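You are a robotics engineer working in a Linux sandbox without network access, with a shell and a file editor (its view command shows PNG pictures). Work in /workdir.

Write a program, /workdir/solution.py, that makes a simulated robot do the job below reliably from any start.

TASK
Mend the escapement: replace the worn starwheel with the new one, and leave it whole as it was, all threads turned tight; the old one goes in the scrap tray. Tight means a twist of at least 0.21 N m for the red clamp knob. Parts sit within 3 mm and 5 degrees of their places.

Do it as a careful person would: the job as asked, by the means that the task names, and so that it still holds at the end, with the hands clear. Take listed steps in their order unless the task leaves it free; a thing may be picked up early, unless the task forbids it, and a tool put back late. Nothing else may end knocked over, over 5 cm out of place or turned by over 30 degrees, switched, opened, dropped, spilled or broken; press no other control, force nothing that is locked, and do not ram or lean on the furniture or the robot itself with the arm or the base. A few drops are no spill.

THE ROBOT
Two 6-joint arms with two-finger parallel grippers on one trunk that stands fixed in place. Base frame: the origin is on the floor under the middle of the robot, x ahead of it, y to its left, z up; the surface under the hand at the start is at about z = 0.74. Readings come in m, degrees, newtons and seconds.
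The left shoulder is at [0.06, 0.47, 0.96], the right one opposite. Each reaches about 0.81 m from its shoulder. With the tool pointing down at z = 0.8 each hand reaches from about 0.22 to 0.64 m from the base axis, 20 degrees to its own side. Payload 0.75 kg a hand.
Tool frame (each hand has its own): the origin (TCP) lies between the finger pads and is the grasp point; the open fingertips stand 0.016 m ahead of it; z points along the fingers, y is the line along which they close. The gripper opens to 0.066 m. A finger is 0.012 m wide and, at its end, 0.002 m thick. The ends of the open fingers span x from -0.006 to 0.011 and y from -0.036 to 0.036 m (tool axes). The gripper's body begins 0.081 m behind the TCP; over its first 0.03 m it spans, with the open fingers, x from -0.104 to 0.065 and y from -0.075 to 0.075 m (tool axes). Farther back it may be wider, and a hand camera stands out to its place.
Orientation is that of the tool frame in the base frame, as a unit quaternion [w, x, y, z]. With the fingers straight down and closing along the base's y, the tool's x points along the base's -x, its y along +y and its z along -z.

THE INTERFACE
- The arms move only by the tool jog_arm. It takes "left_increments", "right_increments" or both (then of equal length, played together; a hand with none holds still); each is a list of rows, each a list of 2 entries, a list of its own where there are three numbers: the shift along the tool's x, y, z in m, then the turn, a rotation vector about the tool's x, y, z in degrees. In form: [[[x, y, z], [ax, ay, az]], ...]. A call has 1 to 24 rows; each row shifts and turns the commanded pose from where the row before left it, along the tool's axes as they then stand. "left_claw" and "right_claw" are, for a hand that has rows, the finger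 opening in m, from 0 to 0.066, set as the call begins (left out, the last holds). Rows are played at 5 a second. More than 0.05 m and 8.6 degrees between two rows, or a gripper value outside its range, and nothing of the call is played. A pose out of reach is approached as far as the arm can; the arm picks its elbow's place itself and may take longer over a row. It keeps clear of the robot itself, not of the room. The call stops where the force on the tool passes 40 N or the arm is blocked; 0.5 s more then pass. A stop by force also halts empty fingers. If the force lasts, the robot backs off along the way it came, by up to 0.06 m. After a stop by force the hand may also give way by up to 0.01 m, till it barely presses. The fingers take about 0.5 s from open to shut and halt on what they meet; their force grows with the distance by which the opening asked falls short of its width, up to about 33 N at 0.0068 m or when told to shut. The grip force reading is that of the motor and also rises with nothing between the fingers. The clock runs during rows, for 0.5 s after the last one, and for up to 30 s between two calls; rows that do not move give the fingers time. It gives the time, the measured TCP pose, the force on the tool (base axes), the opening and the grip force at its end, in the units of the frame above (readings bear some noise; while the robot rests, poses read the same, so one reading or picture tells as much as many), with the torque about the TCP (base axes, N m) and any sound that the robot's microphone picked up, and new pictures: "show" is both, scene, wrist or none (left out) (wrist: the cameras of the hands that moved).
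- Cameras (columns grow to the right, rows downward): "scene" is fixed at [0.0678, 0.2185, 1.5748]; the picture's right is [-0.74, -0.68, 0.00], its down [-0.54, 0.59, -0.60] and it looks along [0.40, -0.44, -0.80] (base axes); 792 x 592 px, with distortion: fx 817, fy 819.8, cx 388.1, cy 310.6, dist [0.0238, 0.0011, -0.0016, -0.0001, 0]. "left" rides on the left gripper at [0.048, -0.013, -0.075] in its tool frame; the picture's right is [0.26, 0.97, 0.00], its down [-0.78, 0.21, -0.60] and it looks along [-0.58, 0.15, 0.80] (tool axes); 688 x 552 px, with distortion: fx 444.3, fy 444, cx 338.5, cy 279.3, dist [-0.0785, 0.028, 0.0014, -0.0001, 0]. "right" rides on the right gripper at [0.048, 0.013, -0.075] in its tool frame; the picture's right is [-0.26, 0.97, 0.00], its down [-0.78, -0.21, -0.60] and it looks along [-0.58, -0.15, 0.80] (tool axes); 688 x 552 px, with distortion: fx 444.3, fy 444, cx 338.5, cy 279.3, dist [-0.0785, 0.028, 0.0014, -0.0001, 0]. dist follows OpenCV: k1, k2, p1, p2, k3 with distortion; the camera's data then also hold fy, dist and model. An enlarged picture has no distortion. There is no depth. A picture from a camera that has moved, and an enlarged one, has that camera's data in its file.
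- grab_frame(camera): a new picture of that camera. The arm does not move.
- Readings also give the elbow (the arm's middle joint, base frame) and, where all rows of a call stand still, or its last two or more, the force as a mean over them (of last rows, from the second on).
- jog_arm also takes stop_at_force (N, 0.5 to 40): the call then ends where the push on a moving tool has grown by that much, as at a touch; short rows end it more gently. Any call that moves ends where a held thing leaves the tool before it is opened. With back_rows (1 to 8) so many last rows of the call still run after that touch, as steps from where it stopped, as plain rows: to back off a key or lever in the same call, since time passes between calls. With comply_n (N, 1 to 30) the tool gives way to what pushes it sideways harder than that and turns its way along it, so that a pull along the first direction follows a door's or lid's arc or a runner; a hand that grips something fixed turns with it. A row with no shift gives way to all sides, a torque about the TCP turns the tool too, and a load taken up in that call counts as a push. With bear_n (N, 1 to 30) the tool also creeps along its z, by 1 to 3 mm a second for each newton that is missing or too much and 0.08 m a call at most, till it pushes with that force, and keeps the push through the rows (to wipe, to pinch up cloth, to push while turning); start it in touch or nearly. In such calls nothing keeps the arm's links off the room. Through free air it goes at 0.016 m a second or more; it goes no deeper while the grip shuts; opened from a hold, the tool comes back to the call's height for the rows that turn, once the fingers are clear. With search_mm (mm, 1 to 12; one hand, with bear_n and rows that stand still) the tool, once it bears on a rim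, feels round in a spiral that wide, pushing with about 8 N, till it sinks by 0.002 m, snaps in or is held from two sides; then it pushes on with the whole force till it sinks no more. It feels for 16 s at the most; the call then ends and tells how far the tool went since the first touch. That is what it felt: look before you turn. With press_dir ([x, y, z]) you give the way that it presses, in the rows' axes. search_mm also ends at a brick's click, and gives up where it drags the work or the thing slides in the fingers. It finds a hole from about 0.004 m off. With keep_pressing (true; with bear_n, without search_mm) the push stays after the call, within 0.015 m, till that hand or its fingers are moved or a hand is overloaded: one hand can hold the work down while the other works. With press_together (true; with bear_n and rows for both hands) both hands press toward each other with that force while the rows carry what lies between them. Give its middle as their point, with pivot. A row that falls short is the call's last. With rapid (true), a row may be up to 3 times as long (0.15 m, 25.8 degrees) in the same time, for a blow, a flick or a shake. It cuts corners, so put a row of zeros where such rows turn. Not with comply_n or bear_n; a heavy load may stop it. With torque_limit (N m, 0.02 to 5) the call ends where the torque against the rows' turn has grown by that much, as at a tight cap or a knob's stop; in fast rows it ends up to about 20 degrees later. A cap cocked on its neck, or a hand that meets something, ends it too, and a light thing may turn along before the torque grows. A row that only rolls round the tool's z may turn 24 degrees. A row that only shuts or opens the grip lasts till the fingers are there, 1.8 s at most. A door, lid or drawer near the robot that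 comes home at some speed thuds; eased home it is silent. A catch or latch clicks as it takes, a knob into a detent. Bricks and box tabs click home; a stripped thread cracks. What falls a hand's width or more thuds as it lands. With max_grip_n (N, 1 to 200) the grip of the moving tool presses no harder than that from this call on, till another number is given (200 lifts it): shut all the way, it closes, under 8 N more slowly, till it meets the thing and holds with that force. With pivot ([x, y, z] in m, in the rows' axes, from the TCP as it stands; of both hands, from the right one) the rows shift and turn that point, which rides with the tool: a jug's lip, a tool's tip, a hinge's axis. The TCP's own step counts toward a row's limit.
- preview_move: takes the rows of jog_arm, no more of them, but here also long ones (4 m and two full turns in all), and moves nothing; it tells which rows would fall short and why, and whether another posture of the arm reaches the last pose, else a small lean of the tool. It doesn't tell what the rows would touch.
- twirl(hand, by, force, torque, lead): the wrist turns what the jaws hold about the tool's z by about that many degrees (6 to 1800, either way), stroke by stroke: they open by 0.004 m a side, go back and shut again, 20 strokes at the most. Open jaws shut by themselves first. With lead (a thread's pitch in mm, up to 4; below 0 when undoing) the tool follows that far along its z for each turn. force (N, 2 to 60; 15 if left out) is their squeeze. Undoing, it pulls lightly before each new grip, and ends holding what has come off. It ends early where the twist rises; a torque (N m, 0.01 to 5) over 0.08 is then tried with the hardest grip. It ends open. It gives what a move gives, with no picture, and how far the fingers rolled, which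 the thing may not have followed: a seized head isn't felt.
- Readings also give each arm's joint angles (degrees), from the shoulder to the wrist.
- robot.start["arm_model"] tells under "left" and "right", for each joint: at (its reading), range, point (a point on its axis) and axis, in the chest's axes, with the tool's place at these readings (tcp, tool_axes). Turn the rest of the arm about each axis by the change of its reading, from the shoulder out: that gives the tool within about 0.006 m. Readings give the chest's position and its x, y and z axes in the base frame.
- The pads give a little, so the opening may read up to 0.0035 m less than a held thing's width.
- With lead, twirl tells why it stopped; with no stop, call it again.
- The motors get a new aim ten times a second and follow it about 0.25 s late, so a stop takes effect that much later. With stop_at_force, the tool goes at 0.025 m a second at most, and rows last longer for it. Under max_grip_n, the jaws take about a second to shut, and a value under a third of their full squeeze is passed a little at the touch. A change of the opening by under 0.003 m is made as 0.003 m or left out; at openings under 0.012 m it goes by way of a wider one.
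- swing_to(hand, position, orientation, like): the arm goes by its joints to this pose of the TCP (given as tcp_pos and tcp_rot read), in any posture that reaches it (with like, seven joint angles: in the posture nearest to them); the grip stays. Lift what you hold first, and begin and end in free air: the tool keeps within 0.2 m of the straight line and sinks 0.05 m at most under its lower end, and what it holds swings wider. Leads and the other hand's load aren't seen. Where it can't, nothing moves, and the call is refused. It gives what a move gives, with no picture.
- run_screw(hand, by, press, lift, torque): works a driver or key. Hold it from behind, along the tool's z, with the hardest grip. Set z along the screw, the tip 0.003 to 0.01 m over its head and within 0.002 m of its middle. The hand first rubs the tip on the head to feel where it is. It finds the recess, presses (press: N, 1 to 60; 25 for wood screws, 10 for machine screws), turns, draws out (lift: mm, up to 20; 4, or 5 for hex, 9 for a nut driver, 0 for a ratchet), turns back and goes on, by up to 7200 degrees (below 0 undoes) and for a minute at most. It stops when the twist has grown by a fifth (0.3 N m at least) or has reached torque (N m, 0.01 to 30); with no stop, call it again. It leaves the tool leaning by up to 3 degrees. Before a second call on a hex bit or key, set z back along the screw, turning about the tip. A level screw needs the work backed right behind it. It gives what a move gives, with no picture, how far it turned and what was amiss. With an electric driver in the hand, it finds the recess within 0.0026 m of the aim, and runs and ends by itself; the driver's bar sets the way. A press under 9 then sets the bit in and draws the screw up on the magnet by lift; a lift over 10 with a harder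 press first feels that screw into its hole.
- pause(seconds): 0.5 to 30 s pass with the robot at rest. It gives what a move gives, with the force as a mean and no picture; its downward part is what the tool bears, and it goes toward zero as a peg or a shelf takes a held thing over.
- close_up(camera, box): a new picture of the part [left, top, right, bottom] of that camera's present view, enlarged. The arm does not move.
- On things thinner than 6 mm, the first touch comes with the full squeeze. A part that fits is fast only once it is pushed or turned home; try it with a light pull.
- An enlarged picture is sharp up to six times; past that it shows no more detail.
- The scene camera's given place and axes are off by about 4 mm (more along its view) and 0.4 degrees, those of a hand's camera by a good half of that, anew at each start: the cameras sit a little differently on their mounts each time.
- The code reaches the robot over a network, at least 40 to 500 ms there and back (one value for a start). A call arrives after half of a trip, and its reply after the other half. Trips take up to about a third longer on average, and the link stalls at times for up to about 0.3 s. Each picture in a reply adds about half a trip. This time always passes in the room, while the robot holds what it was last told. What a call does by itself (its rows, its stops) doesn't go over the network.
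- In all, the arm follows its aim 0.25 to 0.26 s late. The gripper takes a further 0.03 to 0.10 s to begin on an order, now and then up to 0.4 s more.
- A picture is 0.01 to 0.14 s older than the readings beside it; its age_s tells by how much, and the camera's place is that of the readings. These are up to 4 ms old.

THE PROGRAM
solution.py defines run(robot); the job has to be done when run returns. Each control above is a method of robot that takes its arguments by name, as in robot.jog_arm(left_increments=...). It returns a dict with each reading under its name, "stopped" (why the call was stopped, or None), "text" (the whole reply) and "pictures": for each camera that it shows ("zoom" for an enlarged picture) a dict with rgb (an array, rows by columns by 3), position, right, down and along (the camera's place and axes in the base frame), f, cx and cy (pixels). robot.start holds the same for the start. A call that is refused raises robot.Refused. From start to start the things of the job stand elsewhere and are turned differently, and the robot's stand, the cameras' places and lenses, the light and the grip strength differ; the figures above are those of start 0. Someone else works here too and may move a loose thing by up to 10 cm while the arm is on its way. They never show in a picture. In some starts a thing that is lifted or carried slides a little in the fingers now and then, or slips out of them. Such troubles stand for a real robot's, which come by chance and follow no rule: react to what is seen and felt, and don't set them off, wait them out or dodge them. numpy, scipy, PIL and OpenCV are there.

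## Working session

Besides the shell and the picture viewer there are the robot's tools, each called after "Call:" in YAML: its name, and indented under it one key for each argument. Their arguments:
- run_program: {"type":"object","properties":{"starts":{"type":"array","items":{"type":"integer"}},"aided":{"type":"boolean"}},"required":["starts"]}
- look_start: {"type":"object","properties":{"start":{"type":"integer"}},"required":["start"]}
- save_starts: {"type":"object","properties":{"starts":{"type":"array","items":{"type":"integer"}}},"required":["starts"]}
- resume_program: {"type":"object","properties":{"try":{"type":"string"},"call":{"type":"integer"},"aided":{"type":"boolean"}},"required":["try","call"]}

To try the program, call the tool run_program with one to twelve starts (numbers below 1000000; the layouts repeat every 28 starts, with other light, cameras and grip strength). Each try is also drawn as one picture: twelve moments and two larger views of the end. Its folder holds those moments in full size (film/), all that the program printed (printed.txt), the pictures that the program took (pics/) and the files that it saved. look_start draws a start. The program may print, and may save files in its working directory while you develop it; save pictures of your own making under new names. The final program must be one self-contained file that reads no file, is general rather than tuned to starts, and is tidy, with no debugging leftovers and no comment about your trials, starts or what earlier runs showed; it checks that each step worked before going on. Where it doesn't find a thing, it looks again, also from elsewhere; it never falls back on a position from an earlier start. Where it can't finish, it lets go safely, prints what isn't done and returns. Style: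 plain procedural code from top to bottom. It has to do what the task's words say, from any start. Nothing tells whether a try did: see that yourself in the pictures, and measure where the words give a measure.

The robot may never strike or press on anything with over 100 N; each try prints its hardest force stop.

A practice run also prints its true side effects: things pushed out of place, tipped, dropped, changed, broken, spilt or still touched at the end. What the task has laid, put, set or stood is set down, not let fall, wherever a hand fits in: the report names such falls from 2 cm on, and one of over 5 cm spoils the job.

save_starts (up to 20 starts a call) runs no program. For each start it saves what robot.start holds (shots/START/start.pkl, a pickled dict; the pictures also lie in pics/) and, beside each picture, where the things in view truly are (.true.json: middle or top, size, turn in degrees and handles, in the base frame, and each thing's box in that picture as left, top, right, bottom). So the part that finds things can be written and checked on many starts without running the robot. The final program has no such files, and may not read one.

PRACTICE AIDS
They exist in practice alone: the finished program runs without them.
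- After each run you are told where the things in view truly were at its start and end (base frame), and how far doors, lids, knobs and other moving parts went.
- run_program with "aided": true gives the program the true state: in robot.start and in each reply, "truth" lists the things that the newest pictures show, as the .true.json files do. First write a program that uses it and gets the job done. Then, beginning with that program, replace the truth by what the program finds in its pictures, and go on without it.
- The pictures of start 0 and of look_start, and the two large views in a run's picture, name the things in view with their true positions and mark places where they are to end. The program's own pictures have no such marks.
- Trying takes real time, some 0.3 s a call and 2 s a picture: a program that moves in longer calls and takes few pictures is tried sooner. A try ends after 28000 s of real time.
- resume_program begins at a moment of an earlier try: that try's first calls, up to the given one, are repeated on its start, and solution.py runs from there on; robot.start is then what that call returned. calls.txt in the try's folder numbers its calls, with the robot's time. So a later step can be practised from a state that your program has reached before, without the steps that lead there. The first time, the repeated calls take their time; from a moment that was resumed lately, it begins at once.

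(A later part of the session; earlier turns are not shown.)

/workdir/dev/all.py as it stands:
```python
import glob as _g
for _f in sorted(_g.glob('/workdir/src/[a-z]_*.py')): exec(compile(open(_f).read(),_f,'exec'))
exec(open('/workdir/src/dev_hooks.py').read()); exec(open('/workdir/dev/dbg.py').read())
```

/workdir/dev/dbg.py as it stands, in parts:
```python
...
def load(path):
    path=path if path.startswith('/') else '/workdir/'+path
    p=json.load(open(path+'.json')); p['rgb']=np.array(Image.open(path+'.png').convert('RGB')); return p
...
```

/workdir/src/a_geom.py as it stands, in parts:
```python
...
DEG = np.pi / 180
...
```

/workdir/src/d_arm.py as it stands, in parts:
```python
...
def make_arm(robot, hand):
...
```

Call:
run_program:
  starts: [1,2,3,4]
  aided: true

```text
start 1: the program ran to its end; ended at 591 s after 364 calls; force stops 0; side effects: none; picture: runs/012_start1/film.png
truly, at the start (base frame, m): new starwheel middle [0.228, 0.185, 0.755], turned 125.0 degrees; yellow guard middle [0.39, 0.02, 0.779], turned -90.0 degrees; red clamp knob middle [0.39, -0.024, 0.797], turned -90.0 degrees; worn starwheel middle [0.39, 0.02, 0.781], turned -90.0 degrees; scrap top [0.462, -0.189, 0.744], turned -111.0 degrees; scrap tray middle [0.462, -0.189, 0.754], turned -111.0 degrees; leaflet middle [0.683, -0.144, 0.873], turned -91.0 degrees
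truly, at the end (base frame, m): new starwheel middle [0.39, 0.02, 0.781], turned 90.0 degrees; yellow guard middle [0.39, 0.02, 0.779], turned -90.0 degrees; red clamp knob middle [0.39, -0.024, 0.797], turned 133.0 degrees; worn starwheel middle [0.463, -0.187, 0.759], turned -112.0 degrees; scrap top [0.462, -0.188, 0.744], turned -111.0 degrees; blue gripper unit middle [0.479, -0.465, 0.765], turned 98.0 degrees; scrap tray middle [0.462, -0.188, 0.754], turned -111.0 degrees; blue gripper unit middle [0.481, -0.565, 0.765], turned -82.0 degrees; black star knob middle [0.57, -0.465, 0.75], turned -90.0 degrees
0.87  0.73 -0.53] [ 0.15 -0.2  -0.24]
      miss [-0.2  -0.6  -0.48] [-0.16  0.02  0.07]
   gripped t 526.2 tool [388.44 -16.11 811.35] J [53.5, 49.7, 0.0, 59.2, 1.2, 68.9, -159.9] F [-2.1, -2.8, 2.0] [0.14, -0.05, 0.0] gap 0.0266 33.0
   stroke t 529.6 tool [387.94 -15.72 810.36] J [53.6, 49.9, 0.0, 59.1, 1.3, 69.0, 159.0] F [-3.8, -3.7, 0.3] [0.19, 0.0, -0.01] gap 0.0266 33.5
   see 535.3 housing [ 0.39  0.11 -0.13  0.06 -0.03  0.  ] 0.99 75 
   see 535.3 red clamp knob [ 0.05 -0.01 -0.99 -0.01 -0.03 41.84] 0.82 99 
   knob height [0.21 0.21 1.37]
      miss [-0.07 -0.7  -0.44] [-0.15  0.03 -0.24]
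   gripped t 538.4 tool [388.18 -16.14 810.22] J [53.5, 49.8, 0.0, 59.3, 1.2, 68.7, -160.1] F [0.2, 1.9, -0.2] [-0.01, -0.08, -0.02] gap 0.0274 33.1
   stroke t 551.0 tool [387.26 -15.76 809.6 ] J [53.6, 49.7, 0.0, 59.7, 1.3, 68.2, 159.3] F [0.5, 4.7, 0.2] [-0.03, -0.21, 0.03] gap 0.0274 33.0
   see 556.5 housing [-0.16  0.    0.04  0.03  0.01 -0.01] 0.96 76 
   see 556.5 red clamp knob [-0.06  0.02 -0.77 -0.03 -0.03 40.63] 0.8 93 
   knob height [0.22 0.27 0.6 ]
      miss [ 0.77  0.26 -0.73] [ 0.08 -0.11  0.06]
   gripped t 559.6 tool [387.65 -16.93 809.73] J [53.5, 49.8, 0.0, 59.5, 1.2, 68.8, -159.6] F [-1.3, -1.2, 1.5] [-0.24, -0.19, -0.03] gap 0.0268 32.9
   !! 569.2 right stopped in row 17 (right hand): the torque grew by the amount asked; the commanded pose is now the measured one []
   stroke t 569.2 tool [386.57 -16.86 809.18] J [53.6, 50.0, 0.0, 59.1, 1.2, 69.3, 74.8] F [1.3, 2.6, 0.7] [-0.15, 0.08, -0.19] gap 0.0267 33.1
      twist -77.661 0.25 0.027
      twist -79.259 0.28 0.027
      twist -81.256 0.3 0.027
      twist -83.054 0.34 0.027
      twist -85.051 0.37 0.027
      twist -86.55 0.42 0.027
   see 579.6 housing [-1.36  0.24 -0.12 -0.05  0.08  0.03] 0.95 130 
   see 579.6 red clamp knob [-0.17  0.2  -0.06 -0.03 -0.02  6.99] 0.98 108 
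   TIGHT 0.42 0.038
The red clamp knob was turned tight with 0.42 N m.
===== red clamp knob on the housing call 358 housing:388,27,740,0 scrap:460,-181,740,69 worn:463,-179,744,-22 new:388,27,766,0 yellow:388,27,774,0 red:388,-17,785,7
   mount right [ 1.2   0.74  1.48 -0.09  0.05 -0.13] 0.979 140
   see 585.3 housing [ 0.53 -0.84 -0.53 -0.15 -0.07 -0.02] 0.94 253 
   see 585.3 new starwheel [-0.01 -0.04  0.35  0.   -0.   -0.1 ] 0.88 66 
   see 585.3 yellow guard [ 0.1   0.48 -0.28 -0.08  0.05 -0.05] 0.94 172 
   see 585.3 red clamp knob [-0.07 -0.22 -0.05  0.05 -0.01 -0.02] 0.95 109 
The escapement is mended.

start 2: the program ran to its end; ended at 651 s after 382 calls; force stops 0; side effects: none; picture: runs/012_start2/film.png
truly, at the start (base frame, m): new starwheel middle [0.47, 0.09, 0.755], turned -20.0 degrees; yellow guard middle [0.44, -0.08, 0.779], turned -90.0 degrees; red clamp knob middle [0.44, -0.124, 0.797], turned -90.0 degrees; worn starwheel middle [0.44, -0.08, 0.781], turned -90.0 degrees; scrap top [0.496, -0.322, 0.744], turned -129.0 degrees; scrap tray middle [0.496, -0.322, 0.754], turned -129.0 degrees
truly, at the end (base frame, m): new starwheel middle [0.44, -0.08, 0.781], turned 0.0 degrees; yellow guard middle [0.441, -0.08, 0.779], turned -90.0 degrees; red clamp knob middle [0.44, -0.124, 0.797], turned -62.0 degrees; worn starwheel middle [0.499, -0.32, 0.759], turned -114.0 degrees; scrap top [0.497, -0.322, 0.744], turned -129.0 degrees; scrap tray middle [0.497, -0.322, 0.754], turned -129.0 degrees
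.31 -112.81  809.22] J [43.6, 42.9, 0.0, 73.1, -4.2, 64.3, 158.9] F [2.0, 1.5, 0.7] [-0.07, -0.14, 0.0] gap 0.0266 33.0
   see 588.6 housing [ 0.26 -0.06  0.1   0.09  0.06 -0.27] 0.84 97 
   see 588.6 red clamp knob [ 0.01 -0.17 -0.52  0.07 -0.04 40.91] 0.76 93 
   knob height [0.49 0.58 1.3 ]
      miss [-1.02 -0.76 -1.15] [-0.22  0.06 -0.37]
      miss [-0.23  0.07  0.44] [-0.2   0.04  0.04]
   gripped t 593.6 tool [ 450.14 -113.71  809.35] J [43.4, 42.7, 0.0, 73.5, -3.9, 63.9, -159.7] F [4.3, 4.0, -0.4] [-0.02, 0.14, -0.03] gap 0.0274 32.8
   stroke t 606.5 tool [ 449.68 -113.24  808.3 ] J [43.6, 42.8, 0.0, 73.3, -4.1, 64.1, 158.8] F [4.9, 3.8, 0.5] [-0.19, -0.04, 0.02] gap 0.0274 33.1
   see 612.3 housing [-0.44 -0.09  0.16 -0.07 -0.07  0.34] 0.75 82 
   see 612.3 red clamp knob [ 0.01  0.28 -1.22 -0.02 -0.02 42.73] 0.87 96 
   knob height [0.76 0.5  0.08]
      miss [-0.98 -1.81 -2.02] [-0.2   0.17 -0.5 ]
      miss [0.13 0.1  0.5 ] [ 0.05  0.05 -0.21]
   gripped t 617.3 tool [ 450.24 -113.83  808.07] J [43.6, 42.8, 0.0, 73.4, -4.2, 64.1, -159.7] F [0.1, 0.0, 0.6] [0.08, 0.04, -0.03] gap 0.0269 33.0
   !! 622.3 right stopped in row 19 (right hand): the torque grew by the amount asked; the commanded pose is now the measured one []
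   stroke t 622.3 tool [ 449.94 -114.31  807.88] J [43.5, 42.8, 0.0, 73.5, -4.2, 64.3, -54.3] F [0.8, 1.1, 2.4] [-0.1, 0.15, -0.13] gap 0.0268 33.2
      twist 50.589 0.17 0.027
      twist 48.693 0.15 0.027
      twist 46.897 0.17 0.027
      twist 44.6 0.21 0.027
      twist 43.0 0.21 0.027
      twist 41.005 0.23 0.027
      twist 39.105 0.28 0.027
      twist 37.613 0.29 0.027
      twist 35.314 0.31 0.027
      twist 33.416 0.35 0.027
      twist 32.222 0.38 0.027
   see 640.3 housing [-0.15 -0.97  0.13  0.15  0.3  -0.59] 0.93 227 
   see 640.3 red clamp knob [-0.22  0.57  0.44 -0.08  0.04 27.62] 0.98 109 
   TIGHT 0.38 0.437
The red clamp knob was turned tight with 0.38 N m.
===== red clamp knob on the housing call 376 housing:449,-70,740,0 scrap:508,-312,740,52 worn:512,-310,744,-24 new:449,-70,766,-180 yellow:449,-70,774,0 red:449,-114,785,28
   mount right [-0.39 -1.16 -2.18 -0.05 -0.01 -0.33] 0.986 140
   see 644.7 housing [ 0.14 -0.18 -0.35 -0.09  0.04 -0.32] 0.89 267 
   see 644.7 new starwheel [ 0.25 -0.24  0.42  0.04  0.02 -0.03] 0.92 66 
   see 644.7 yellow guard [ 0.64  0.79 -0.51 -0.24  0.07  0.11] 0.96 149 
   see 644.7 red clamp knob [-0.08  0.15 -0.05 -0.02 -0.    0.97] 0.93 106 
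The escapement is mended.

start 3: the program ran to its end; ended at 497 s after 307 calls; force stops 0; side effects: none; picture: runs/012_start3/film.png
truly, at the start (base frame, m): new starwheel middle [0.234, 0.065, 0.755], turned -160.0 degrees; yellow guard middle [0.39, -0.03, 0.779], turned -90.0 degrees; red clamp knob middle [0.39, -0.074, 0.797], turned -90.0 degrees; worn starwheel middle [0.39, -0.03, 0.781], turned -90.0 degrees; scrap top [0.374, -0.21, 0.744], turned -108.0 degrees; scrap tray middle [0.374, -0.21, 0.754], turned -108.0 degrees; blue gripper unit middle [0.479, -0.515, 0.765], turned 98.0 degrees; black star knob middle [0.57, -0.515, 0.75], turned -90.0 degrees
truly, at the end (base frame, m): new starwheel middle [0.39, -0.03, 0.781], turned 180.0 degrees; yellow guard middle [0.39, -0.03, 0.779], turned -90.0 degrees; red clamp knob middle [0.39, -0.074, 0.797], turned -176.0 degrees; worn starwheel middle [0.374, -0.209, 0.759], turned -108.0 degrees; scrap top [0.374, -0.21, 0.744], turned -108.0 degrees; scrap tray middle [0.374, -0.21, 0.754], turned -108.0 degrees; blue gripper unit middle [0.479, -0.515, 0.765], turned 98.0 degrees; blue gripper unit middle [0.481, -0.615, 0.765], turned -82.0 degrees; black star knob middle [0.57, -0.515, 0.75], turned -90.0 degrees
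iss [-0.88  0.23 -0.52] [ 0.01  0.06 -0.01]
   gripped t 430.1 tool [393.49 -75.78 811.11] J [49.9, 41.3, 0.0, 75.5, 1.1, 61.3, -160.8] F [2.6, 3.0, -0.1] [-0.42, -0.08, -0.02] gap 0.0267 33.0
   stroke t 433.5 tool [392.69 -75.19 810.4 ] J [50.0, 41.3, 0.0, 75.6, 1.2, 61.1, 159.3] F [2.9, 4.8, 0.0] [-0.2, -0.07, 0.04] gap 0.0267 32.8
   see 439.1 housing [-0.22 -0.35 -0.02 -0.01  0.04 -0.06] 0.84 81 
   see 439.1 red clamp knob [ 0.02  0.02 -0.8   0.03 -0.07 41.09] 0.84 102 
   knob height [ 0.47 -0.06  1.4 ]
      miss [ 0.31 -0.01 -0.24] [0.08 0.03 0.24]
   gripped t 442.4 tool [392.94 -76.04 809.73] J [50.0, 41.3, 0.0, 75.8, 1.0, 61.0, -159.7] F [1.2, 0.9, 1.4] [0.06, -0.03, 0.03] gap 0.0274 32.9
   stroke t 455.3 tool [392.61 -75.95 808.63] J [49.9, 41.4, 0.0, 75.7, 1.3, 61.1, 159.2] F [1.2, 2.0, 0.5] [-0.14, -0.21, 0.04] gap 0.0274 33.2
   see 460.7 housing [ 0.08  0.07  0.    0.05 -0.03  0.04] 0.87 82 
   see 460.7 red clamp knob [-0.05  0.1  -1.02 -0.   -0.07 41.26] 0.84 98 
   knob height [0.47 0.05 0.38]
      miss [ 0.7  -0.09 -0.39] [ 0.05 -0.17 -0.3 ]
   gripped t 463.8 tool [392.55 -76.26 809.28] J [49.9, 41.4, 0.0, 75.6, 1.2, 61.2, -159.8] F [1.2, 2.2, -0.3] [-0.03, 0.11, -0.05] gap 0.0267 33.6
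   !! 473.4 right stopped in row 17 (right hand): the torque grew by the amount asked; the commanded pose is now the measured one []
   stroke t 473.4 tool [392.07 -75.97 808.86] J [50.0, 41.3, 0.0, 75.9, 1.2, 61.0, 73.5] F [0.6, 0.9, 1.0] [-0.2, 0.18, -0.17] gap 0.0267 33.1
      twist -76.149 0.24 0.027
      twist -78.048 0.27 0.027
      twist -79.847 0.34 0.027
      twist -81.647 0.32 0.027
      twist -83.345 0.29 0.027
      twist -85.444 0.36 0.027
      twist -87.342 0.38 0.027
   see 485.1 housing [-1.42  0.13  0.03 -0.01  0.2  -0.01] 0.94 152 
   see 485.1 red clamp knob [ -0.05   0.13  -0.14  -0.03  -0.01 -14.05] 0.97 107 
   TIGHT 0.38 -0.135
The red clamp knob was turned tight with 0.38 N m.
===== red clamp knob on the housing call 301 housing:393,-32,740,-0 scrap:374,-213,740,71 worn:375,-212,744,-18 new:393,-32,766,-0 yellow:393,-32,774,-0 red:393,-76,785,-14
   mount right [-0.76  0.64  0.55 -0.02 -0.02 -0.09] 0.986 142
   see 490.9 housing [ 0.98 -0.64 -0.36 -0.08 -0.   -0.1 ] 0.75 223 
   see 490.9 new starwheel [ 0.1   0.09  0.74 -0.02 -0.01  0.22] 0.87 73 
   see 490.9 yellow guard [-0.22  0.29 -0.38 -0.09  0.02  0.13] 0.94 163 
   see 490.9 red clamp knob [-0.09 -0.13 -0.09  0.02 -0.    0.54] 0.95 104 
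The escapement is mended.

start 4: the program ran to its end; ended at 591 s after 345 calls; force stops 0; side effects: none; picture: runs/012_start4/film.png
truly, at the start (base frame, m): new starwheel middle [0.408, 0.091, 0.755], turned -76.0 degrees; yellow guard middle [0.39, -0.08, 0.779], turned -90.0 degrees; red clamp knob middle [0.39, -0.124, 0.797], turned -90.0 degrees; worn starwheel middle [0.39, -0.08, 0.781], turned -90.0 degrees; scrap top [0.381, -0.271, 0.744], turned -62.0 degrees; scrap tray middle [0.381, -0.271, 0.754], turned -62.0 degrees; leaflet middle [0.694, -0.14, 0.873], turned -92.0 degrees; blue gripper unit middle [0.479, -0.565, 0.765], turned 98.0 degrees
truly, at the end (base frame, m): new starwheel middle [0.39, -0.08, 0.781], turned -90.0 degrees; yellow guard middle [0.391, -0.08, 0.779], turned -90.0 degrees; red clamp knob middle [0.39, -0.124, 0.797], turned -89.0 degrees; worn starwheel middle [0.381, -0.27, 0.759], turned -107.0 degrees; scrap top [0.381, -0.271, 0.744], turned -62.0 degrees; scrap tray middle [0.381, -0.271, 0.754], turned -62.0 degrees
5, -0.3, 57.4, -160.1] F [2.8, 2.8, -1.8] [0.18, -0.07, 0.0] gap 0.0274 32.6
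   stroke t 525.0 tool [ 389.95 -127.03  810.4 ] J [46.7, 35.4, 0.0, 86.6, -0.5, 57.3, 159.5] F [2.6, 2.3, -8.1] [-0.14, -0.1, 0.03] gap 0.0274 32.7
   see 530.7 housing [ 0.23 -0.58 -0.23  0.11  0.19 -0.79] 0.96 86 
   see 530.7 red clamp knob [ 0.07 -0.32 -0.27  0.1   0.02 41.1 ] 0.88 103 
   knob height [0.45 0.52 1.54]
      miss [ 0.33 -1.05 -0.19] [-0.13  0.   -0.14]
      miss [ 0.45 -0.36 -0.09] [ 0.01 -0.02 -0.18]
   gripped t 535.8 tool [ 390.58 -126.71  810.02] J [46.6, 35.6, 0.0, 86.4, -0.3, 57.5, -160.2] F [3.6, 3.6, 0.3] [-0.27, 0.07, -0.03] gap 0.0266 33.1
   stroke t 550.6 tool [ 390.18 -126.51  809.23] J [46.6, 35.7, 0.0, 86.5, -0.2, 57.3, 159.1] F [0.6, 1.9, 0.2] [0.14, -0.15, 0.04] gap 0.0266 33.2
   see 556.2 housing [-0.45  0.28  0.47 -0.03 -0.23  1.26] 1.0 87 
   see 556.2 red clamp knob [ 0.07  0.25 -1.37  0.   -0.07 41.46] 0.9 103 
   knob height [0.54 0.28 0.17]
      miss [-0.51 -0.37 -0.56] [0.02 0.06 0.25]
   gripped t 559.6 tool [ 391.35 -126.33  809.12] J [46.6, 35.8, 0.0, 86.2, -0.5, 57.3, -159.2] F [-1.2, -0.8, 3.9] [0.06, 0.2, -0.07] gap 0.0274 32.4
   !! 565.0 right stopped in row 18 (right hand): the torque grew by the amount asked; the commanded pose is now the measured one []
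   stroke t 565.0 tool [ 390.31 -128.5   808.95] J [46.6, 35.8, 0.0, 86.1, -0.7, 58.1, -61.7] F [-1.7, -1.9, -0.7] [0.21, -0.24, -0.16] gap 0.0274 33.0
      twist 58.496 0.16 0.027
      twist 56.396 0.2 0.027
      twist 54.796 0.26 0.027
      twist 52.796 0.24 0.027
      twist 50.997 0.25 0.027
      twist 48.796 0.32 0.027
      twist 47.296 0.24 0.027
      twist 45.897 0.35 0.027
      twist 43.896 0.38 0.027
   see 580.4 housing [ 0.38 -1.53  1.26  0.29  0.3  -0.88] 0.71 159 
   see 580.4 red clamp knob [-0.66  0.13  0.37  0.   -0.02  0.29] 0.91 107 
   TIGHT 0.38 0.374
The red clamp knob was turned tight with 0.38 N m.
===== red clamp knob on the housing call 339 housing:391,-83,740,-1 scrap:380,-274,740,116 worn:381,-272,744,-19 new:391,-83,766,-1 yellow:391,-83,774,-1 red:390,-127,785,-1
   mount right [ 0.45  0.59 -2.72  0.06  0.14  0.05] 1.0 140
   see 585.4 housing [ 0.91 -0.21 -2.43 -0.29  0.06 -0.48] 0.72 241 
   see 585.4 new starwheel [-0.06  0.61  0.64 -0.11  0.   -0.02] 0.97 72 
   see 585.4 yellow guard [ 0.83  1.08 -0.4  -0.33  0.04  0.  ] 0.93 165 
   see 585.4 red clamp knob [ 0.35  0.77  0.03 -0.09  0.03 72.43] 0.97 112 
The escapement is mended.
```

```bash
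cd /workdir && cat > dev/digest.py <<'E'
import sys,re,glob,collections
import numpy as np
for d in sorted(sum([glob.glob(f'/workdir/runs/{a}*') for a in sys.argv[1:]],[]), key=lambda d:(d.split('/')[-1][:3],int(d.split('start')[-1]))):
    L=open(d+'/printed.txt').read().split('\n')
    sh=collections.defaultdict(list)
    for l in L:
        m=re.match(r'\s+see ([\d.]+) (.*?) \[(.*)\] ([\d.]+) (\d+) ?(BAD)?',l)
        if m and not m[6]: sh[m[2].replace(' starwheel','').replace('red clamp ','').replace('yellow ','')].append(float(m[4]))
    print('##',d.split('/')[-1],' '.join(f'{k}:{min(v):.2f}' for k,v in sh.items()),'| hovers',sum('hover' in l for l in L),'stops',[re.sub(r'\s+',' ',l)[8:] for l in L if l.startswith('   stopped')])
    print('   plans',[' '.join(re.match(r'PLAN (\w+) .* (?:on|in) the (\w+) (\w+) (\S+) (\S+)',l).groups()) for l in L if l.startswith('PLAN')])
    bad=[l for l in L if 'BAD' in l]
    if bad: print('   BAD:',[' '.join(re.match(r'\s+see ([\d.]+) (.*?) \[.*\] ([\d.]+ \d+)',l).groups()) for l in bad][:14])
    for l in L:
        if ('!!' in l and 'torque grew' not in l) or l.startswith(('Trying','Stopped','Not done','Traceback','The ')) or 'Error' in l: print('  ',l.strip()[:190])
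E
python dev/digest.py 012
```

```text
## 012_start1 housing:0.64 knob:0.80 held knob:0.83 guard:0.94 held guard:0.94 worn:0.78 held worn:0.83 scrap tray:1.00 new:0.67 held new:0.69 | hovers 9 stops [' [ 0.35 -0.43 3.01 -0.14 -0.25 0.07]', ' [ 0.52 -0.7 -0.53 0.1 0.14 -0.08]', ' [ 0.68 0.68 18. -0.85 -0.15 -0.11]', ' [ 0.21 0.42 1.45 -0.13 0.15 0.48]', ' [-0.74 0.92 7.25 0.59 -0.38 0.61]']
   plans ['red table right 54.111 0', 'yellow table left -89.838 0', 'worn tray right 56.608 5', 'new housing left -29.628 0', 'yellow housing right 90.333 0', 'red housing right 66.247 0', 'red housing right 71.757 0']
   BAD: ['208.3 worn starwheel 0.5 50', '216.4 worn starwheel 0.42 68', '228.8 housing 0.0 0', '235.9 housing 0.0 0', '412.4 red clamp knob 0.0 0', '431.3 housing 1.0 33', '433.8 housing 1.0 26', '439.7 housing 0.0 0']
   Trying again: the red clamp knob is not where it was.
   The red clamp knob was turned tight with 0.42 N m.
   The escapement is mended.
## 012_start2 housing:0.73 knob:0.76 held knob:0.78 guard:0.96 held guard:0.95 worn:0.63 held worn:0.75 scrap tray:1.00 new:0.65 held new:0.73 | hovers 5 stops [' [-0.46 -0.54 1.78 0.68 -0.53 0.19]', ' [ 0.47 0.49 0.23 0.03 -0.29 0.2 ]', ' [-0.37 -0.39 5.99 0.01 0. 0.57]']
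   plans ['red table right 42.387 0', 'yellow table right 90.32 0', 'worn tray right 45.75 0', 'new table left -41.334 0', 'new housing right 60.278 10', 'new table left -54.244 0', 'new housing right 44.493 0', 'yellow housing right 91.152 0', 'red housing right 55.835 0']
   BAD: ['219.7 housing 0.0 0', '227.4 housing 0.0 0', '239.3 housing 0.0 0', '244.2 housing 0.0 0', '247.0 housing 0.0 0', '253.3 housing 0.0 0', '277.7 new starwheel 0.0 0', '361.7 housing 1.0 28']
   Trying again: the new starwheel is not where it was.
   The red clamp knob was turned tight with 0.38 N m.
   The escapement is mended.
## 012_start3 housing:0.75 knob:0.81 held knob:0.79 guard:0.94 held guard:0.95 worn:0.59 held worn:0.75 scrap tray:1.00 new:0.62 held new:0.70 | hovers 4 stops [' [ 0.73 0.41 -0.08 -0.21 -0.54 0.28]', ' [-0.41 0.1 0.45 -0.09 0.4 0.18]', ' [-0.3 0.14 7.04 2.35 3.63 -0.85]']
   plans ['red table right 49.834 0', 'yellow table right 89.8 0', 'worn tray right 52.786 0', 'new housing right 71.729 0', 'yellow housing right 91.028 0', 'red housing right 63.342 0']
   BAD: ['206.8 housing 0.0 0', '214.1 housing 0.0 0', '227.7 housing 1.0 29', '230.2 housing 1.0 20', '240.5 housing 0.0 0']
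   The red clamp knob was turned tight with 0.38 N m.
   The escapement is mended.
## 012_start4 housing:0.60 knob:0.82 held knob:0.71 guard:0.93 held guard:0.94 worn:0.60 held worn:0.77 scrap tray:1.00 new:0.76 held new:0.84 | hovers 5 stops [' [ 0.4 -0.7 2.04 -0.63 -0.27 0.2 ]', ' [ 0.7 -0.64 1.73 0.03 -0.08 0.35]', ' [ 0.54 0.44 0.15 -0.05 0.45 0.14]', ' [-0.53 -0.16 6.03 0.13 -0.16 0.56]']
   plans ['red table right 46.05 0', 'yellow table right 88.806 0', 'worn tray right 49.418 0', 'new housing left -47.05 15', 'yellow housing right 89.013 0', 'red housing right 50.501 0']
   BAD: ['222.6 housing 0.0 0', '228.8 housing 1.0 13', '261.4 housing 0.0 0', '268.7 housing 0.0 0', '285.8 housing 0.0 0', '288.5 housing 0.0 0', '294.4 housing 0.0 0', '369.7 housing 1.0 29', '374.0 housing 1.0 25', '376.5 housing 1.0 12', '382.5 housing 0.0 0']
   The red clamp knob was turned tight with 0.38 N m.
   The escapement is mended.
```

View /workdir/runs/012_start2/film.png

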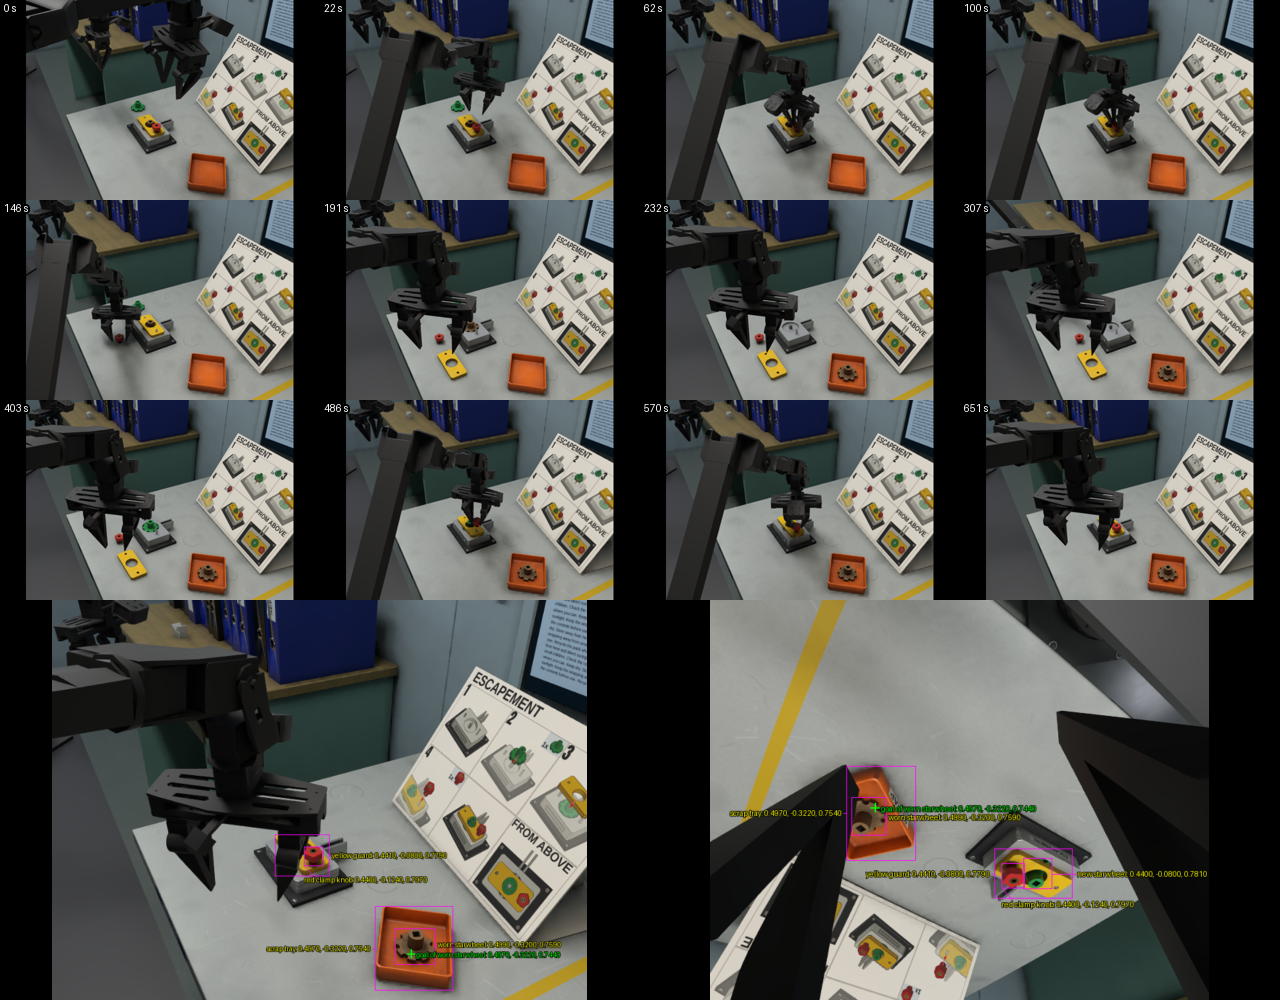

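```bash
cd /workdir && cut -c1-170 runs/012_start1/printed.txt | grep -v "^      miss" | awk '/===== yellow guard on the housing/,/===== red clamp knob held/' | head -40; echo; cut -c1-170 runs/012_start2/printed.txt | grep -v "^      miss" | awk '/===== worn starwheel in/,/===== new starwheel in/' | head -120
```

```text
===== yellow guard on the housing call 256 housing:388,27,740,0 scrap:460,-181,740,69 red:280,30,740,30 worn:463,-179,744,-22 new:388,27,766,0 yellow:388,27,774,0
   spot red clamp knob [282.05  33.29 737.42   0.08   0.08  41.08] 0.817 107
   spot red clamp knob [668.54  36.77 738.63  -0.51  -0.2   65.24] 0.492 63
PLAN red clamp knob on the housing right 66.247 0 [387.79 -16.86 785.     0.     0.     0.16]
   mount right [ 1.17  0.72  1.57 -0.06  0.04 -0.12] 0.752 109
   see 408.2 housing [ 0.8  -0.92 -0.55  0.2  -0.85  0.12] 0.91 171 
   see 408.2 red clamp knob [ 1.95  1.09  0.45  0.04  0.23 70.88] 0.94 103 
   see 412.4 housing [ 0.73  0.44 -0.09  0.05 -0.1  -0.03] 0.89 133 
   see 412.4 red clamp knob [ 0.49 -0.06  0.    0.    0.   -0.  ] 0.0 0 BAD
Trying again: the red clamp knob is not where it was.
===== setback call 265 housing:388,27,740,0 scrap:460,-181,740,69 red:281,32,740,101 worn:463,-179,744,-22 new:388,27,766,0 yellow:388,27,774,0
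   mount right [ 1.18  0.74  1.51 -0.07  0.05 -0.12] 0.965 138
   see 418.2 housing [-1.37 -0.27 -0.32 -0.01 -0.02  0.04] 0.84 262 
   spot red clamp knob [248.38 101.83 742.56   0.43   0.34  28.7 ] 0.882 60
===== recovered call 269 housing:388,27,740,0 scrap:460,-181,740,69 red:248,102,740,101 worn:463,-179,744,-22 new:388,27,766,0 yellow:388,27,774,0
   spot red clamp knob [249.03 104.54 737.51  -0.09  -0.01  42.89] 0.794 104
   spot red clamp knob [669.03  37.35 738.04  -0.6   -0.07  65.11] 0.469 60
PLAN red clamp knob on the housing right 71.757 0 [387.79 -16.86 785.     0.     0.     0.16]
   mount right [ 1.15  0.74  1.63 -0.08  0.04 -0.13] 0.931 122
   see 428.8 housing [ 2.1   0.71 -1.88 -0.2  -0.1   0.24] 1.0 62 
   see 428.8 red clamp knob [ 0.55  1.15  2.51  0.5  -0.38  1.6 ] 0.97 107 
   see 431.3 housing [ 0.07 -0.02  0.08  0.   -0.04  0.  ] 1.0 33 BAD
   see 431.3 red clamp knob [-0.38  0.41  0.99  0.09 -0.01  0.42] 0.98 108 
   see 433.8 housing [-0.15 -0.04 -0.17  0.   -0.02  0.01] 1.0 26 BAD
   see 433.8 red clamp knob [-0.33 -0.14  0.33  0.03  0.   -0.45] 0.96 108 
   gripped t 437.2 tool [248.28 100.72 762.23] J [71.5, 66.5, 0.0, 35.8, 0.9, 75.6, 0.7] F [-1.3, -4.9, 0.8] [0.08, -0.06, 0.01] gap 0.0267 32.9
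   lifted t 437.9 tool [248.   100.55 767.12] J [71.5, 65.7, 0.0, 36.5, 0.8, 75.7, 0.7] F [2.9, 11.1, -2.8] [-0.04, 0.01, -0.02] gap 0.0267 33.7
   lifted t 438.9 tool [249.03  99.1  771.37] J [71.4, 65.5, 0.0, 36.1, 0.8, 76.7, 0.5] F [1.6, 4.3, -2.7] [0.11, -0.08, 0.01] gap 0.0267 32.8
   see 439.7 housing [0. 0. 0. 0. 0. 0.] 0.0 0 BAD
   see 439.7 held red clamp knob [-0.12  0.4  -0.21  0.43  0.08  0.06] 0.88 93 
===== red clamp knob held call 283 housing:388,27,740,0 scrap:460,-181,740,69 worn:463,-179,744,-22 new:388,27,766,0 yellow:388,27,774,0

===== worn starwheel in the tray call 132 housing:449,-70,740,0 scrap:508,-312,740,52 new:479,102,740,71 red:340,-57,740,0 yellow:334,-174,740,1 worn:512,-310,744,-24
   spot scrap tray [ 503.43 -319.    747.11    0.03   -0.33   51.59] 0.975 118
   spot red clamp knob [341.92 -54.25 736.72  -0.54  -0.57  65.28] 0.775 100
   spot yellow guard [ 333.36 -175.49  739.63    0.07   -0.41    0.85] 0.757 219
   spot yellow guard [ 644.34 -464.13  738.21   -1.23    0.13   89.99] 0.506 44
   spot yellow guard [ 728.01 -270.    738.07   -2.28    2.9   168.64] 0.32 96
PLAN new starwheel on the table left -41.334 0 [360.    60.   740.     0.     0.     0.32]
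   mount left [ 0.48  3.07  2.74 -0.04 -0.02  0.13] 0.976 123
   see 239.3 housing [ 0.  0.  0.  0. -0.  0.] 0.0 0 BAD
   see 239.3 new starwheel [-4.34  0.99  3.29  0.51 -0.34 -0.08] 0.83 153 
   see 244.2 housing [ 0.  0.  0. -0.  0.  0.] 0.0 0 BAD
   see 244.2 new starwheel [-0.46 -0.37  0.55  0.04 -0.06  0.09] 0.78 144 
   see 247.0 housing [ 0.  0.  0.  0. -0.  0.] 0.0 0 BAD
   see 247.0 new starwheel [ 0.4   0.27  0.28 -0.08  0.02 44.77] 0.65 122 
   gripped t 250.5 tool [480.45  94.97 765.33] J [43.2, 58.0, 0.0, 52.3, -2.4, 71.2, 2.3] F [-3.6, 3.8, 1.0] [-0.01, -0.02, -0.03] gap 0.0206 33.1
   lifted t 251.4 tool [479.92  95.76 765.39] J [43.3, 58.1, 0.0, 52.2, -2.5, 71.6, 2.4] F [-0.7, 0.9, -2.9] [-0.1, -0.02, 0.0] gap 0.0206 32.5
   lifted t 252.4 tool [479.69  95.85 771.5 ] J [43.3, 57.5, 0.0, 52.1, -2.4, 72.2, 2.4] F [0.8, -0.3, -3.2] [-0.09, -0.05, 0.02] gap 0.0206 33.1
   see 253.3 housing [ 0.  0.  0. -0.  0. -0.] 0.0 0 BAD
   see 253.3 held new starwheel [-0.07 -0.14  0.15  0.46 -0.5  45.13] 0.83 105 
===== new starwheel held call 148 housing:449,-70,740,0 scrap:508,-312,740,52 red:340,-57,740,0 yellow:334,-174,740,1 worn:512,-310,744,-24
   see 258.1 housing [ 1.46 -2.99 -0.45 -0.1  -0.03  0.33] 0.93 199 
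   see 258.1 held new starwheel [ 0.19  0.07  0.22  0.15 -0.04 -0.05] 0.85 122 
      lower 0.004 [-0.85  0.7  -0.77] [-3.0, 4.5, 7.2]
   see 265.1 housing [-0.34 -0.48 -0.07  0.07 -0.2  -0.02] 0.91 327 
   see 265.1 new starwheel [-0.55 -0.42  0.46  0.05 -0.26 -0.06] 0.77 139 
===== new starwheel on the table call 157 housing:449,-70,740,0 scrap:508,-312,740,52 red:340,-57,740,0 yellow:334,-174,740,1 worn:512,-310,744,-24 new:362,59,740,151
   spot scrap tray [ 503.33 -319.13  747.21    0.07   -0.4    51.6 ] 0.967 117
   spot red clamp knob [341.66 -54.7  737.04  -0.4   -0.39  64.86] 0.767 99
   spot yellow guard [ 333.4  -175.39  739.55    0.09   -0.47    0.86] 0.752 218
   spot yellow guard [ 645.19 -464.3   738.5    -1.19    0.13   90.03] 0.512 46
   spot yellow guard [ 735.15 -279.45  734.46    1.3     2.44  176.84] 0.17 51
   spot new starwheel [359.84  50.62 744.92   0.03  -0.59  15.23] 0.44 102
PLAN new starwheel on the housing right 60.278 10 [449.37 -70.12 766.     0.     0.     0.32]
   mount right [-0.45 -1.17 -2.01  0.   -0.05 -0.31] 0.939 123
   see 277.7 housing [-0.31 -1.25 -2.11 -1.05  0.12  0.04] 1.0 90 
   see 277.7 new starwheel [ 0.54  0.94  0.14  0.01 -0.03  1.71] 0.0 0 BAD
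Trying again: the new starwheel is not where it was.
===== setback call 163 housing:449,-70,740,0 scrap:508,-312,740,52 red:340,-57,740,0 yellow:334,-174,740,1 worn:512,-310,744,-24 new:362,59,740,151
   mount right [-0.39 -1.16 -2.16 -0.02 -0.03 -0.32] 0.993 141
   see 283.6 housing [ 0.95  1.4  -1.65  1.02 -0.39  0.01] 0.92 167 
   spot new starwheel [288.05 131.02 748.01   4.09   9.21   5.53] 0.15 13
   mount right [-0.38 -1.17 -2.21 -0.04 -0.02 -0.33] 0.958 136
   see 286.9 housing [-0.73  0.25 -0.47  0.06 -0.04 -0.11] 0.95 311 
   spot new starwheel [303.26 132.61 738.45  -5.22  -1.2   18.81] 0.7 54
===== recovered call 169 housing:449,-70,740,0 scrap:508,-312,740,52 red:340,-57,740,0 yellow:334,-174,740,1 worn:512,-310,744,-24 new:303,133,738,109
   spot scrap tray [ 503.35 -319.15  747.21   -0.     -0.42   51.65] 0.975 118
   spot red clamp knob [341.96 -54.19 736.73  -0.6   -0.67  64.77] 0.783 101
   spot yellow guard [ 333.38 -175.51  739.67    0.07   -0.5     0.77] 0.743 216
   spot yellow guard [ 643.44 -463.88  737.66   -1.1     0.22   90.07] 0.512 44
   spot yellow guard [ 732.49 -271.73  738.13    3.41    1.03  175.76] 0.184 52
PLAN new starwheel on the table left -54.244 0 [340.    10.   740.     0.     0.     0.32]
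   mount left [ 0.48  3.07  2.75 -0.04 -0.04  0.14] 1.0 126
   see 297.3 housing [ 0.83  0.13 -1.34  0.13 -0.09 -0.05] 0.88 415 
   see 297.3 new starwheel [-1.59  1.35  2.24 -1.52 -5.59 43.47] 0.77 155 
   see 303.7 housing [ 0.63 -0.4   0.41 -0.05 -0.11  0.09] 0.95 203 
   see 303.7 new starwheel [ 0.63 -0.48  0.98  0.23 -0.34 -0.15] 0.65 137 
   see 306.7 housing [ 0.47  0.06  0.11  0.   -0.04  0.09] 1.0 153 
   see 306.7 new starwheel [ 0.2  -0.54  0.02 -0.3   0.06 -0.07] 0.67 132 
   gripped t 315.4 tool [304.39 127.64 768.9 ] J [56.2, 33.9, 0.0, 100.4, -2.2, 47.4, 2.3] F [-1.1, 2.4, 0.3] [-0.14, -0.06, 0.0] gap 0.0206 33.1
   lifted t 316.3 tool [304.02 128.1  771.77] J [56.2, 33.6, 0.0, 100.3, -2.2, 48.1, 2.7] F [-0.1, 0.9, -1.8] [-0.1, -0.01, 0.0] gap 0.0206 32.9
   lifted t 317.3 tool [304.24 127.35 780.56] J [56.2, 32.4, 0.0, 100.3, -2.2, 49.1, 2.7] F [0.1, -0.7, -3.7] [-0.1, -0.02, 0.02] gap 0.0206 33.1
   see 318.2 housing [ 0.24  0.14  0.12 -0.    0.02  0.07] 1.0 75 
   see 318.2 held new starwheel [-0.91  0.47  0.68  0.42 -0.02  0.15] 0.75 105 
===== new starwheel held call 188 housing:449,-70,740,0 scrap:508,-312,740,52 red:340,-57,740,0 yellow:334,-174,740,1 worn:512,-310,744,-24
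   see 322.7 housing [-1.    0.04 -0.87  0.06  0.1  -0.2 ] 0.79 135 
   see 322.7 held new starwheel [-0.05  0.01 -0.05 -0.03  0.02 -0.03] 0.75 109 
      lower 0.004 [-1.05  1.87 -2.13] [-2.1, 5.4, 7.1]
   see 329.6 housing [-0.57 -0.76  2.   -0.31  0.04 -0.19] 0.79 288 
   see 329.6 new starwheel [-0.24  0.32  0.53 -0.05 -0.27  0.18] 0.72 129 
===== new starwheel on the table call 197 housing:449,-70,740,0 scrap:508,-312,740,52 red:340,-57,740,0 yellow:334,-174,740,1 worn:512,-310,744,-24 new:341,7,740,151
   spot scrap tray [ 503.34 -319.16  747.22   -0.02   -0.39   51.62] 0.967 117
   spot red clamp knob [340.92 -53.65 736.93   0.86   0.47   6.25] 0.773 99
   spot yellow guard [ 333.31 -175.66  739.84    0.06   -0.44    0.8 ] 0.728 213
   spot yellow guard [ 643.28 -463.85  737.58   -1.08    0.26   90.09] 0.512 43
   spot yellow guard [ 735.39 -279.11  734.26    1.2     3.31  176.47] 0.18 55
   spot new starwheel [339.92   1.63 743.2   -0.34  -0.27  59.97] 0.746 145
PLAN new starwheel on the housing right 44.493 0 [449.37 -70.12 766.     0.     0.     0.32]
   mount right [-0.38 -1.15 -2.13 -0.04 -0.02 -0.33] 0.855 112
   see 343.0 housing [ 1.77 -1.15  0.59  0.03 -0.38 -0.07] 0.85 71 
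   see 343.0 new starwheel [ 0.12  0.24  0.65  0.38 -0.64 -0.01] 0.72 144 
   see 347.5 housing [ 0.11  0.52 -0.26  0.06 -0.06  0.06] 0.85 57 
   see 347.5 new starwheel [ 0.14  0.38  0.43  0.17 -0.31 -0.14] 0.73 139 
   see 350.4 housing [ 0.41  0.09  0.3   0.03 -0.06  0.02] 1.0 39 
   see 350.4 new starwheel [ 0.27  0.28  0.32  0.21 -0.14  0.08] 0.71 128 
   gripped t 358.9 tool [342.11   9.55 766.52] J [60.5, 53.7, 0.0, 61.0, -3.5, 66.2, 13.3] F [-1.2, -3.7, 0.6] [0.05, -0.07, -0.04] gap 0.0202 32.6
   lifted t 359.7 tool [341.15   7.69 767.07] J [60.5, 53.7, 0.0, 60.9, -3.5, 67.0, 13.1] F [0.8, 1.5, -3.8] [0.09, -0.07, 0.0] gap 0.0202 33.1
   lifted t 360.8 tool [341.6    9.21 777.  ] J [60.5, 52.7, 0.0, 60.9, -3.5, 67.6, 13.0] F [1.3, 3.6, -3.1] [0.08, -0.09, -0.02] gap 0.0202 32.5
   see 361.7 housing [-0.11 -0.07 -0.28 -0.02  0.    0.01] 1.0 28 BAD
   see 361.7 held new starwheel [ 0.21  0.82  0.92  0.58 -0.73  0.14] 0.78 95 
===== new starwheel held call 216 housing:449,-70,740,0 scrap:508,-312,740,52 red:340,-57,740,0 yellow:334,-174,740,1 worn:512,-310,744,-24
   see 366.6 housing [-0.87  0.97  1.37 -0.1  -0.42  0.05] 0.86 148 
   see 366.6 held new starwheel [ 0.1  -0.01  0.27 -0.52  0.02  0.13] 0.79 103 
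   see 374.4 housing [-0.15 -0.06 -0.09 -0.05  0.02 -0.05] 0.91 131 
   see 374.4 held new starwheel [-0.1  -0.05 -0.18  0.17  0.01 -0.01] 0.79 97 
   hover [ 0.85 21.53] [-0.22 -0.81 21.53  0.04 -0.01  0.06]
   see 378.8 housing [ 0.11  0.13 -0.03 -0.01 -0.02 -0.03] 0.89 129 
   see 378.8 held new starwheel [ 0.02  0.02  0.05 -0.08 -0.02 -0.05] 0.73 94 
   hover [ 0.47 20.64] [-0.39 -0.24 20.64 -0.28  0.01 -0.09]
      down 17.0 [-1.06 -1.67 19.39 -0.19  0.22  0.12] [-2.8, -3.5, 0.6]
      down 14.0 [ 0.91  0.6  13.8   0.15 -0.14 -0.11] [-2.5, -2.7, 0.9]
      down 11.0 [-0.57 -0.5  13.4  -0.13  0.14  0.17] [-6.3, -6.7, 2.5]
      down 8.0 [-0.1   0.06  7.11 -0.14  0.15 -0.13] [2.0, 2.8, 1.4]
      down 5.0 [-0.48 -0.73  5.51 -0.12  0.12 -0.11] [-2.9, -3.5, 0.7]
      down 2.0 [ 0.23 -0.1   2.33 -0.11 -0.    0.13] [-1.1, -2.8, 1.4]
      down -1.0 [-0.57 -0.49  0.08  0.1   0.07  0.06] [-4.6, -5.5, 1.5]
      down -4.0 [-0.65 -0.42 -0.25 -0.13 -0.11  0.11] [-0.5, 1.3, 10.6]
   see 395.4 housing [ 0.06 -0.09  0.3  -0.07 -0.03  0.  ] 0.91 114 
   see 395.4 held new starwheel [ 0.01  0.11 -0.07  0.7  -0.22  0.07] 0.89 89 
   stopped [-0.46 -0.54  1.78  0.68 -0.53  0.19]
===== new starwheel in call 238 housing:449,-70,740,0 scrap:508,-312,740,52 red:340,-57,740,0 yellow:334,-174,740,1 worn:512,-310,744,-24
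```

```bash
cd /workdir && cat > /tmp/t10.py <<'E'
exec(open('/workdir/dev/all.py').read())
class R: pass
def segdist(p0,p1,q0,q1):
    P=np.linspace(p0,p1,25)[:,None]; Q=np.linspace(q0,q1,25)[None]
    return np.linalg.norm(P-Q,axis=-1).min()
rows=[]
for s in range(28):
    st=pickle.load(open(f'shots/{s}/start.pkl','rb')); c=np.array(st['pictures']['scene']['position'])
    print(s,c.round(2),np.round(st['pictures']['scene']['along'],2), 'L',st['left_tcp_pos'],'R',st['right_tcp_pos'])
r=R(); r.start=st; a=make_arm(r,'left'); print(a['point'],a['range']/DEG)
E
python /tmp/t10.py
```

```text
0 [0.07 0.22 1.57] [ 0.4  -0.44 -0.8 ] L [0.3322, 0.1202, 1.0462] R [0.456, -0.292, 0.9993]
1 [-0.26 -0.72  1.78] [ 0.46  0.58 -0.67] L [0.3327, 0.1185, 1.0325] R [0.322, -0.1444, 1.0495]
2 [ 0.12 -0.74  1.33] [ 0.39  0.75 -0.54] L [0.342, 0.085, 0.9698] R [0.3839, -0.315, 1.0609]
3 [-0.2  -0.52  1.91] [ 0.44  0.41 -0.8 ] L [0.2801, 0.0695, 1.0655] R [0.3886, -0.2669, 1.0583]
4 [ 0.15 -0.63  1.46] [ 0.29  0.64 -0.71] L [0.3455, 0.0684, 0.9693] R [0.3415, -0.2401, 0.993]
5 [-0.2   0.31  1.36] [ 0.7  -0.44 -0.56] L [0.3099, 0.1688, 1.064] R [0.3171, -0.1556, 1.0615]
6 [0.16 0.52 1.47] [ 0.38 -0.61 -0.7 ] L [0.2736, 0.0936, 1.0841] R [0.3804, -0.1691, 0.9708]
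7 [0.19 0.57 1.44] [ 0.2  -0.68 -0.71] L [0.3191, 0.1518, 1.0513] R [0.31, -0.1687, 1.0505]
8 [ 0.37 -0.63  1.37] [ 0.19  0.8  -0.58] L [0.3307, 0.2561, 1.0909] R [0.3375, -0.0997, 1.016]
9 [-0.17  0.53  1.32] [ 0.65 -0.57 -0.51] L [0.3508, 0.2912, 1.0992] R [0.3459, -0.0665, 0.9694]
10 [-0.12 -0.43  1.4 ] [ 0.54  0.58 -0.61] L [0.3282, 0.1287, 1.0408] R [0.3155, -0.1589, 1.0845]
11 [ 0.13 -0.94  1.64] [ 0.3   0.71 -0.64] L [0.3387, 0.0971, 1.019] R [0.3449, -0.2354, 1.0813]
12 [ 0.27 -0.55  1.55] [ 0.23  0.6  -0.77] L [0.3455, 0.0658, 0.9698] R [0.3008, -0.1855, 1.0982]
13 [0.32 0.59 1.55] [ 0.13 -0.6  -0.79] L [0.3523, 0.225, 1.0674] R [0.3463, -0.0641, 1.0182]
14 [-0.15  0.47  1.89] [ 0.44 -0.41 -0.8 ] L [0.3745, 0.1842, 1.0097] R [0.2593, -0.1274, 1.093]
15 [-0.1   0.61  1.85] [ 0.37 -0.48 -0.79] L [0.3446, 0.2365, 1.0669] R [0.3503, -0.037, 1.0105]
16 [0.25 0.91 1.65] [ 0.18 -0.74 -0.65] L [0.2617, 0.123, 1.0682] R [0.3426, -0.0835, 1.0049]
17 [0.13 0.67 1.32] [ 0.36 -0.77 -0.53] L [0.3149, 0.1593, 1.0658] R [0.2675, -0.1077, 1.0842]
18 [ 0.17 -0.9   1.35] [ 0.24  0.84 -0.48] L [0.2874, 0.022, 1.0517] R [0.3416, -0.2395, 1.095]
19 [ 0.3  -0.71  1.42] [ 0.16  0.75 -0.64] L [0.3439, 0.0758, 0.9704] R [0.3161, -0.157, 1.0311]
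20 [0.26 0.87 1.58] [ 0.18 -0.78 -0.6 ] L [0.2729, 0.0958, 1.0609] R [0.3755, -0.1816, 1.0109]
21 [0.39 0.63 1.46] [ 0.08 -0.75 -0.65] L [0.3935, 0.1361, 0.9705] R [0.3151, -0.1598, 1.1011]
22 [ 0.18 -0.8   1.35] [ 0.33  0.8  -0.51] L [0.3308, 0.1235, 1.0052] R [0.2594, -0.127, 1.1005]
23 [0.11 0.7  1.36] [ 0.45 -0.7  -0.56] L [0.3585, 0.2141, 1.0109] R [0.3396, -0.0921, 1.013]
24 [ 0.04 -0.68  1.31] [ 0.37  0.73 -0.58] L [0.3357, 0.1091, 1.0453] R [0.366, -0.2009, 1.0217]
25 [-0.11  1.15  1.84] [ 0.27 -0.75 -0.6 ] L [0.2743, 0.0882, 1.0594] R [0.3093, -0.1701, 1.0638]
26 [-0.1  -1.    2.13] [ 0.29  0.58 -0.76] L [0.2732, 0.0935, 1.0702] R [0.3119, -0.1654, 1.1011]
27 [ 0.32 -0.59  1.48] [ 0.16  0.65 -0.74] L [0.3302, 0.1238, 1.0236] R [0.2973, -0.19, 1.1016]
[[0.06 0.47 0.91]
 [0.06 0.47 0.96]
 [0.15 0.36 1.23]
 [0.27 0.2  1.23]
 [0.33 0.12 1.22]
 [0.33 0.12 1.12]] [[-175.  175.]
 [-104.   70.]
 [   2.  178.]
 [-175.  175.]
 [-105.  126.]
 [-175.  175.]]
```

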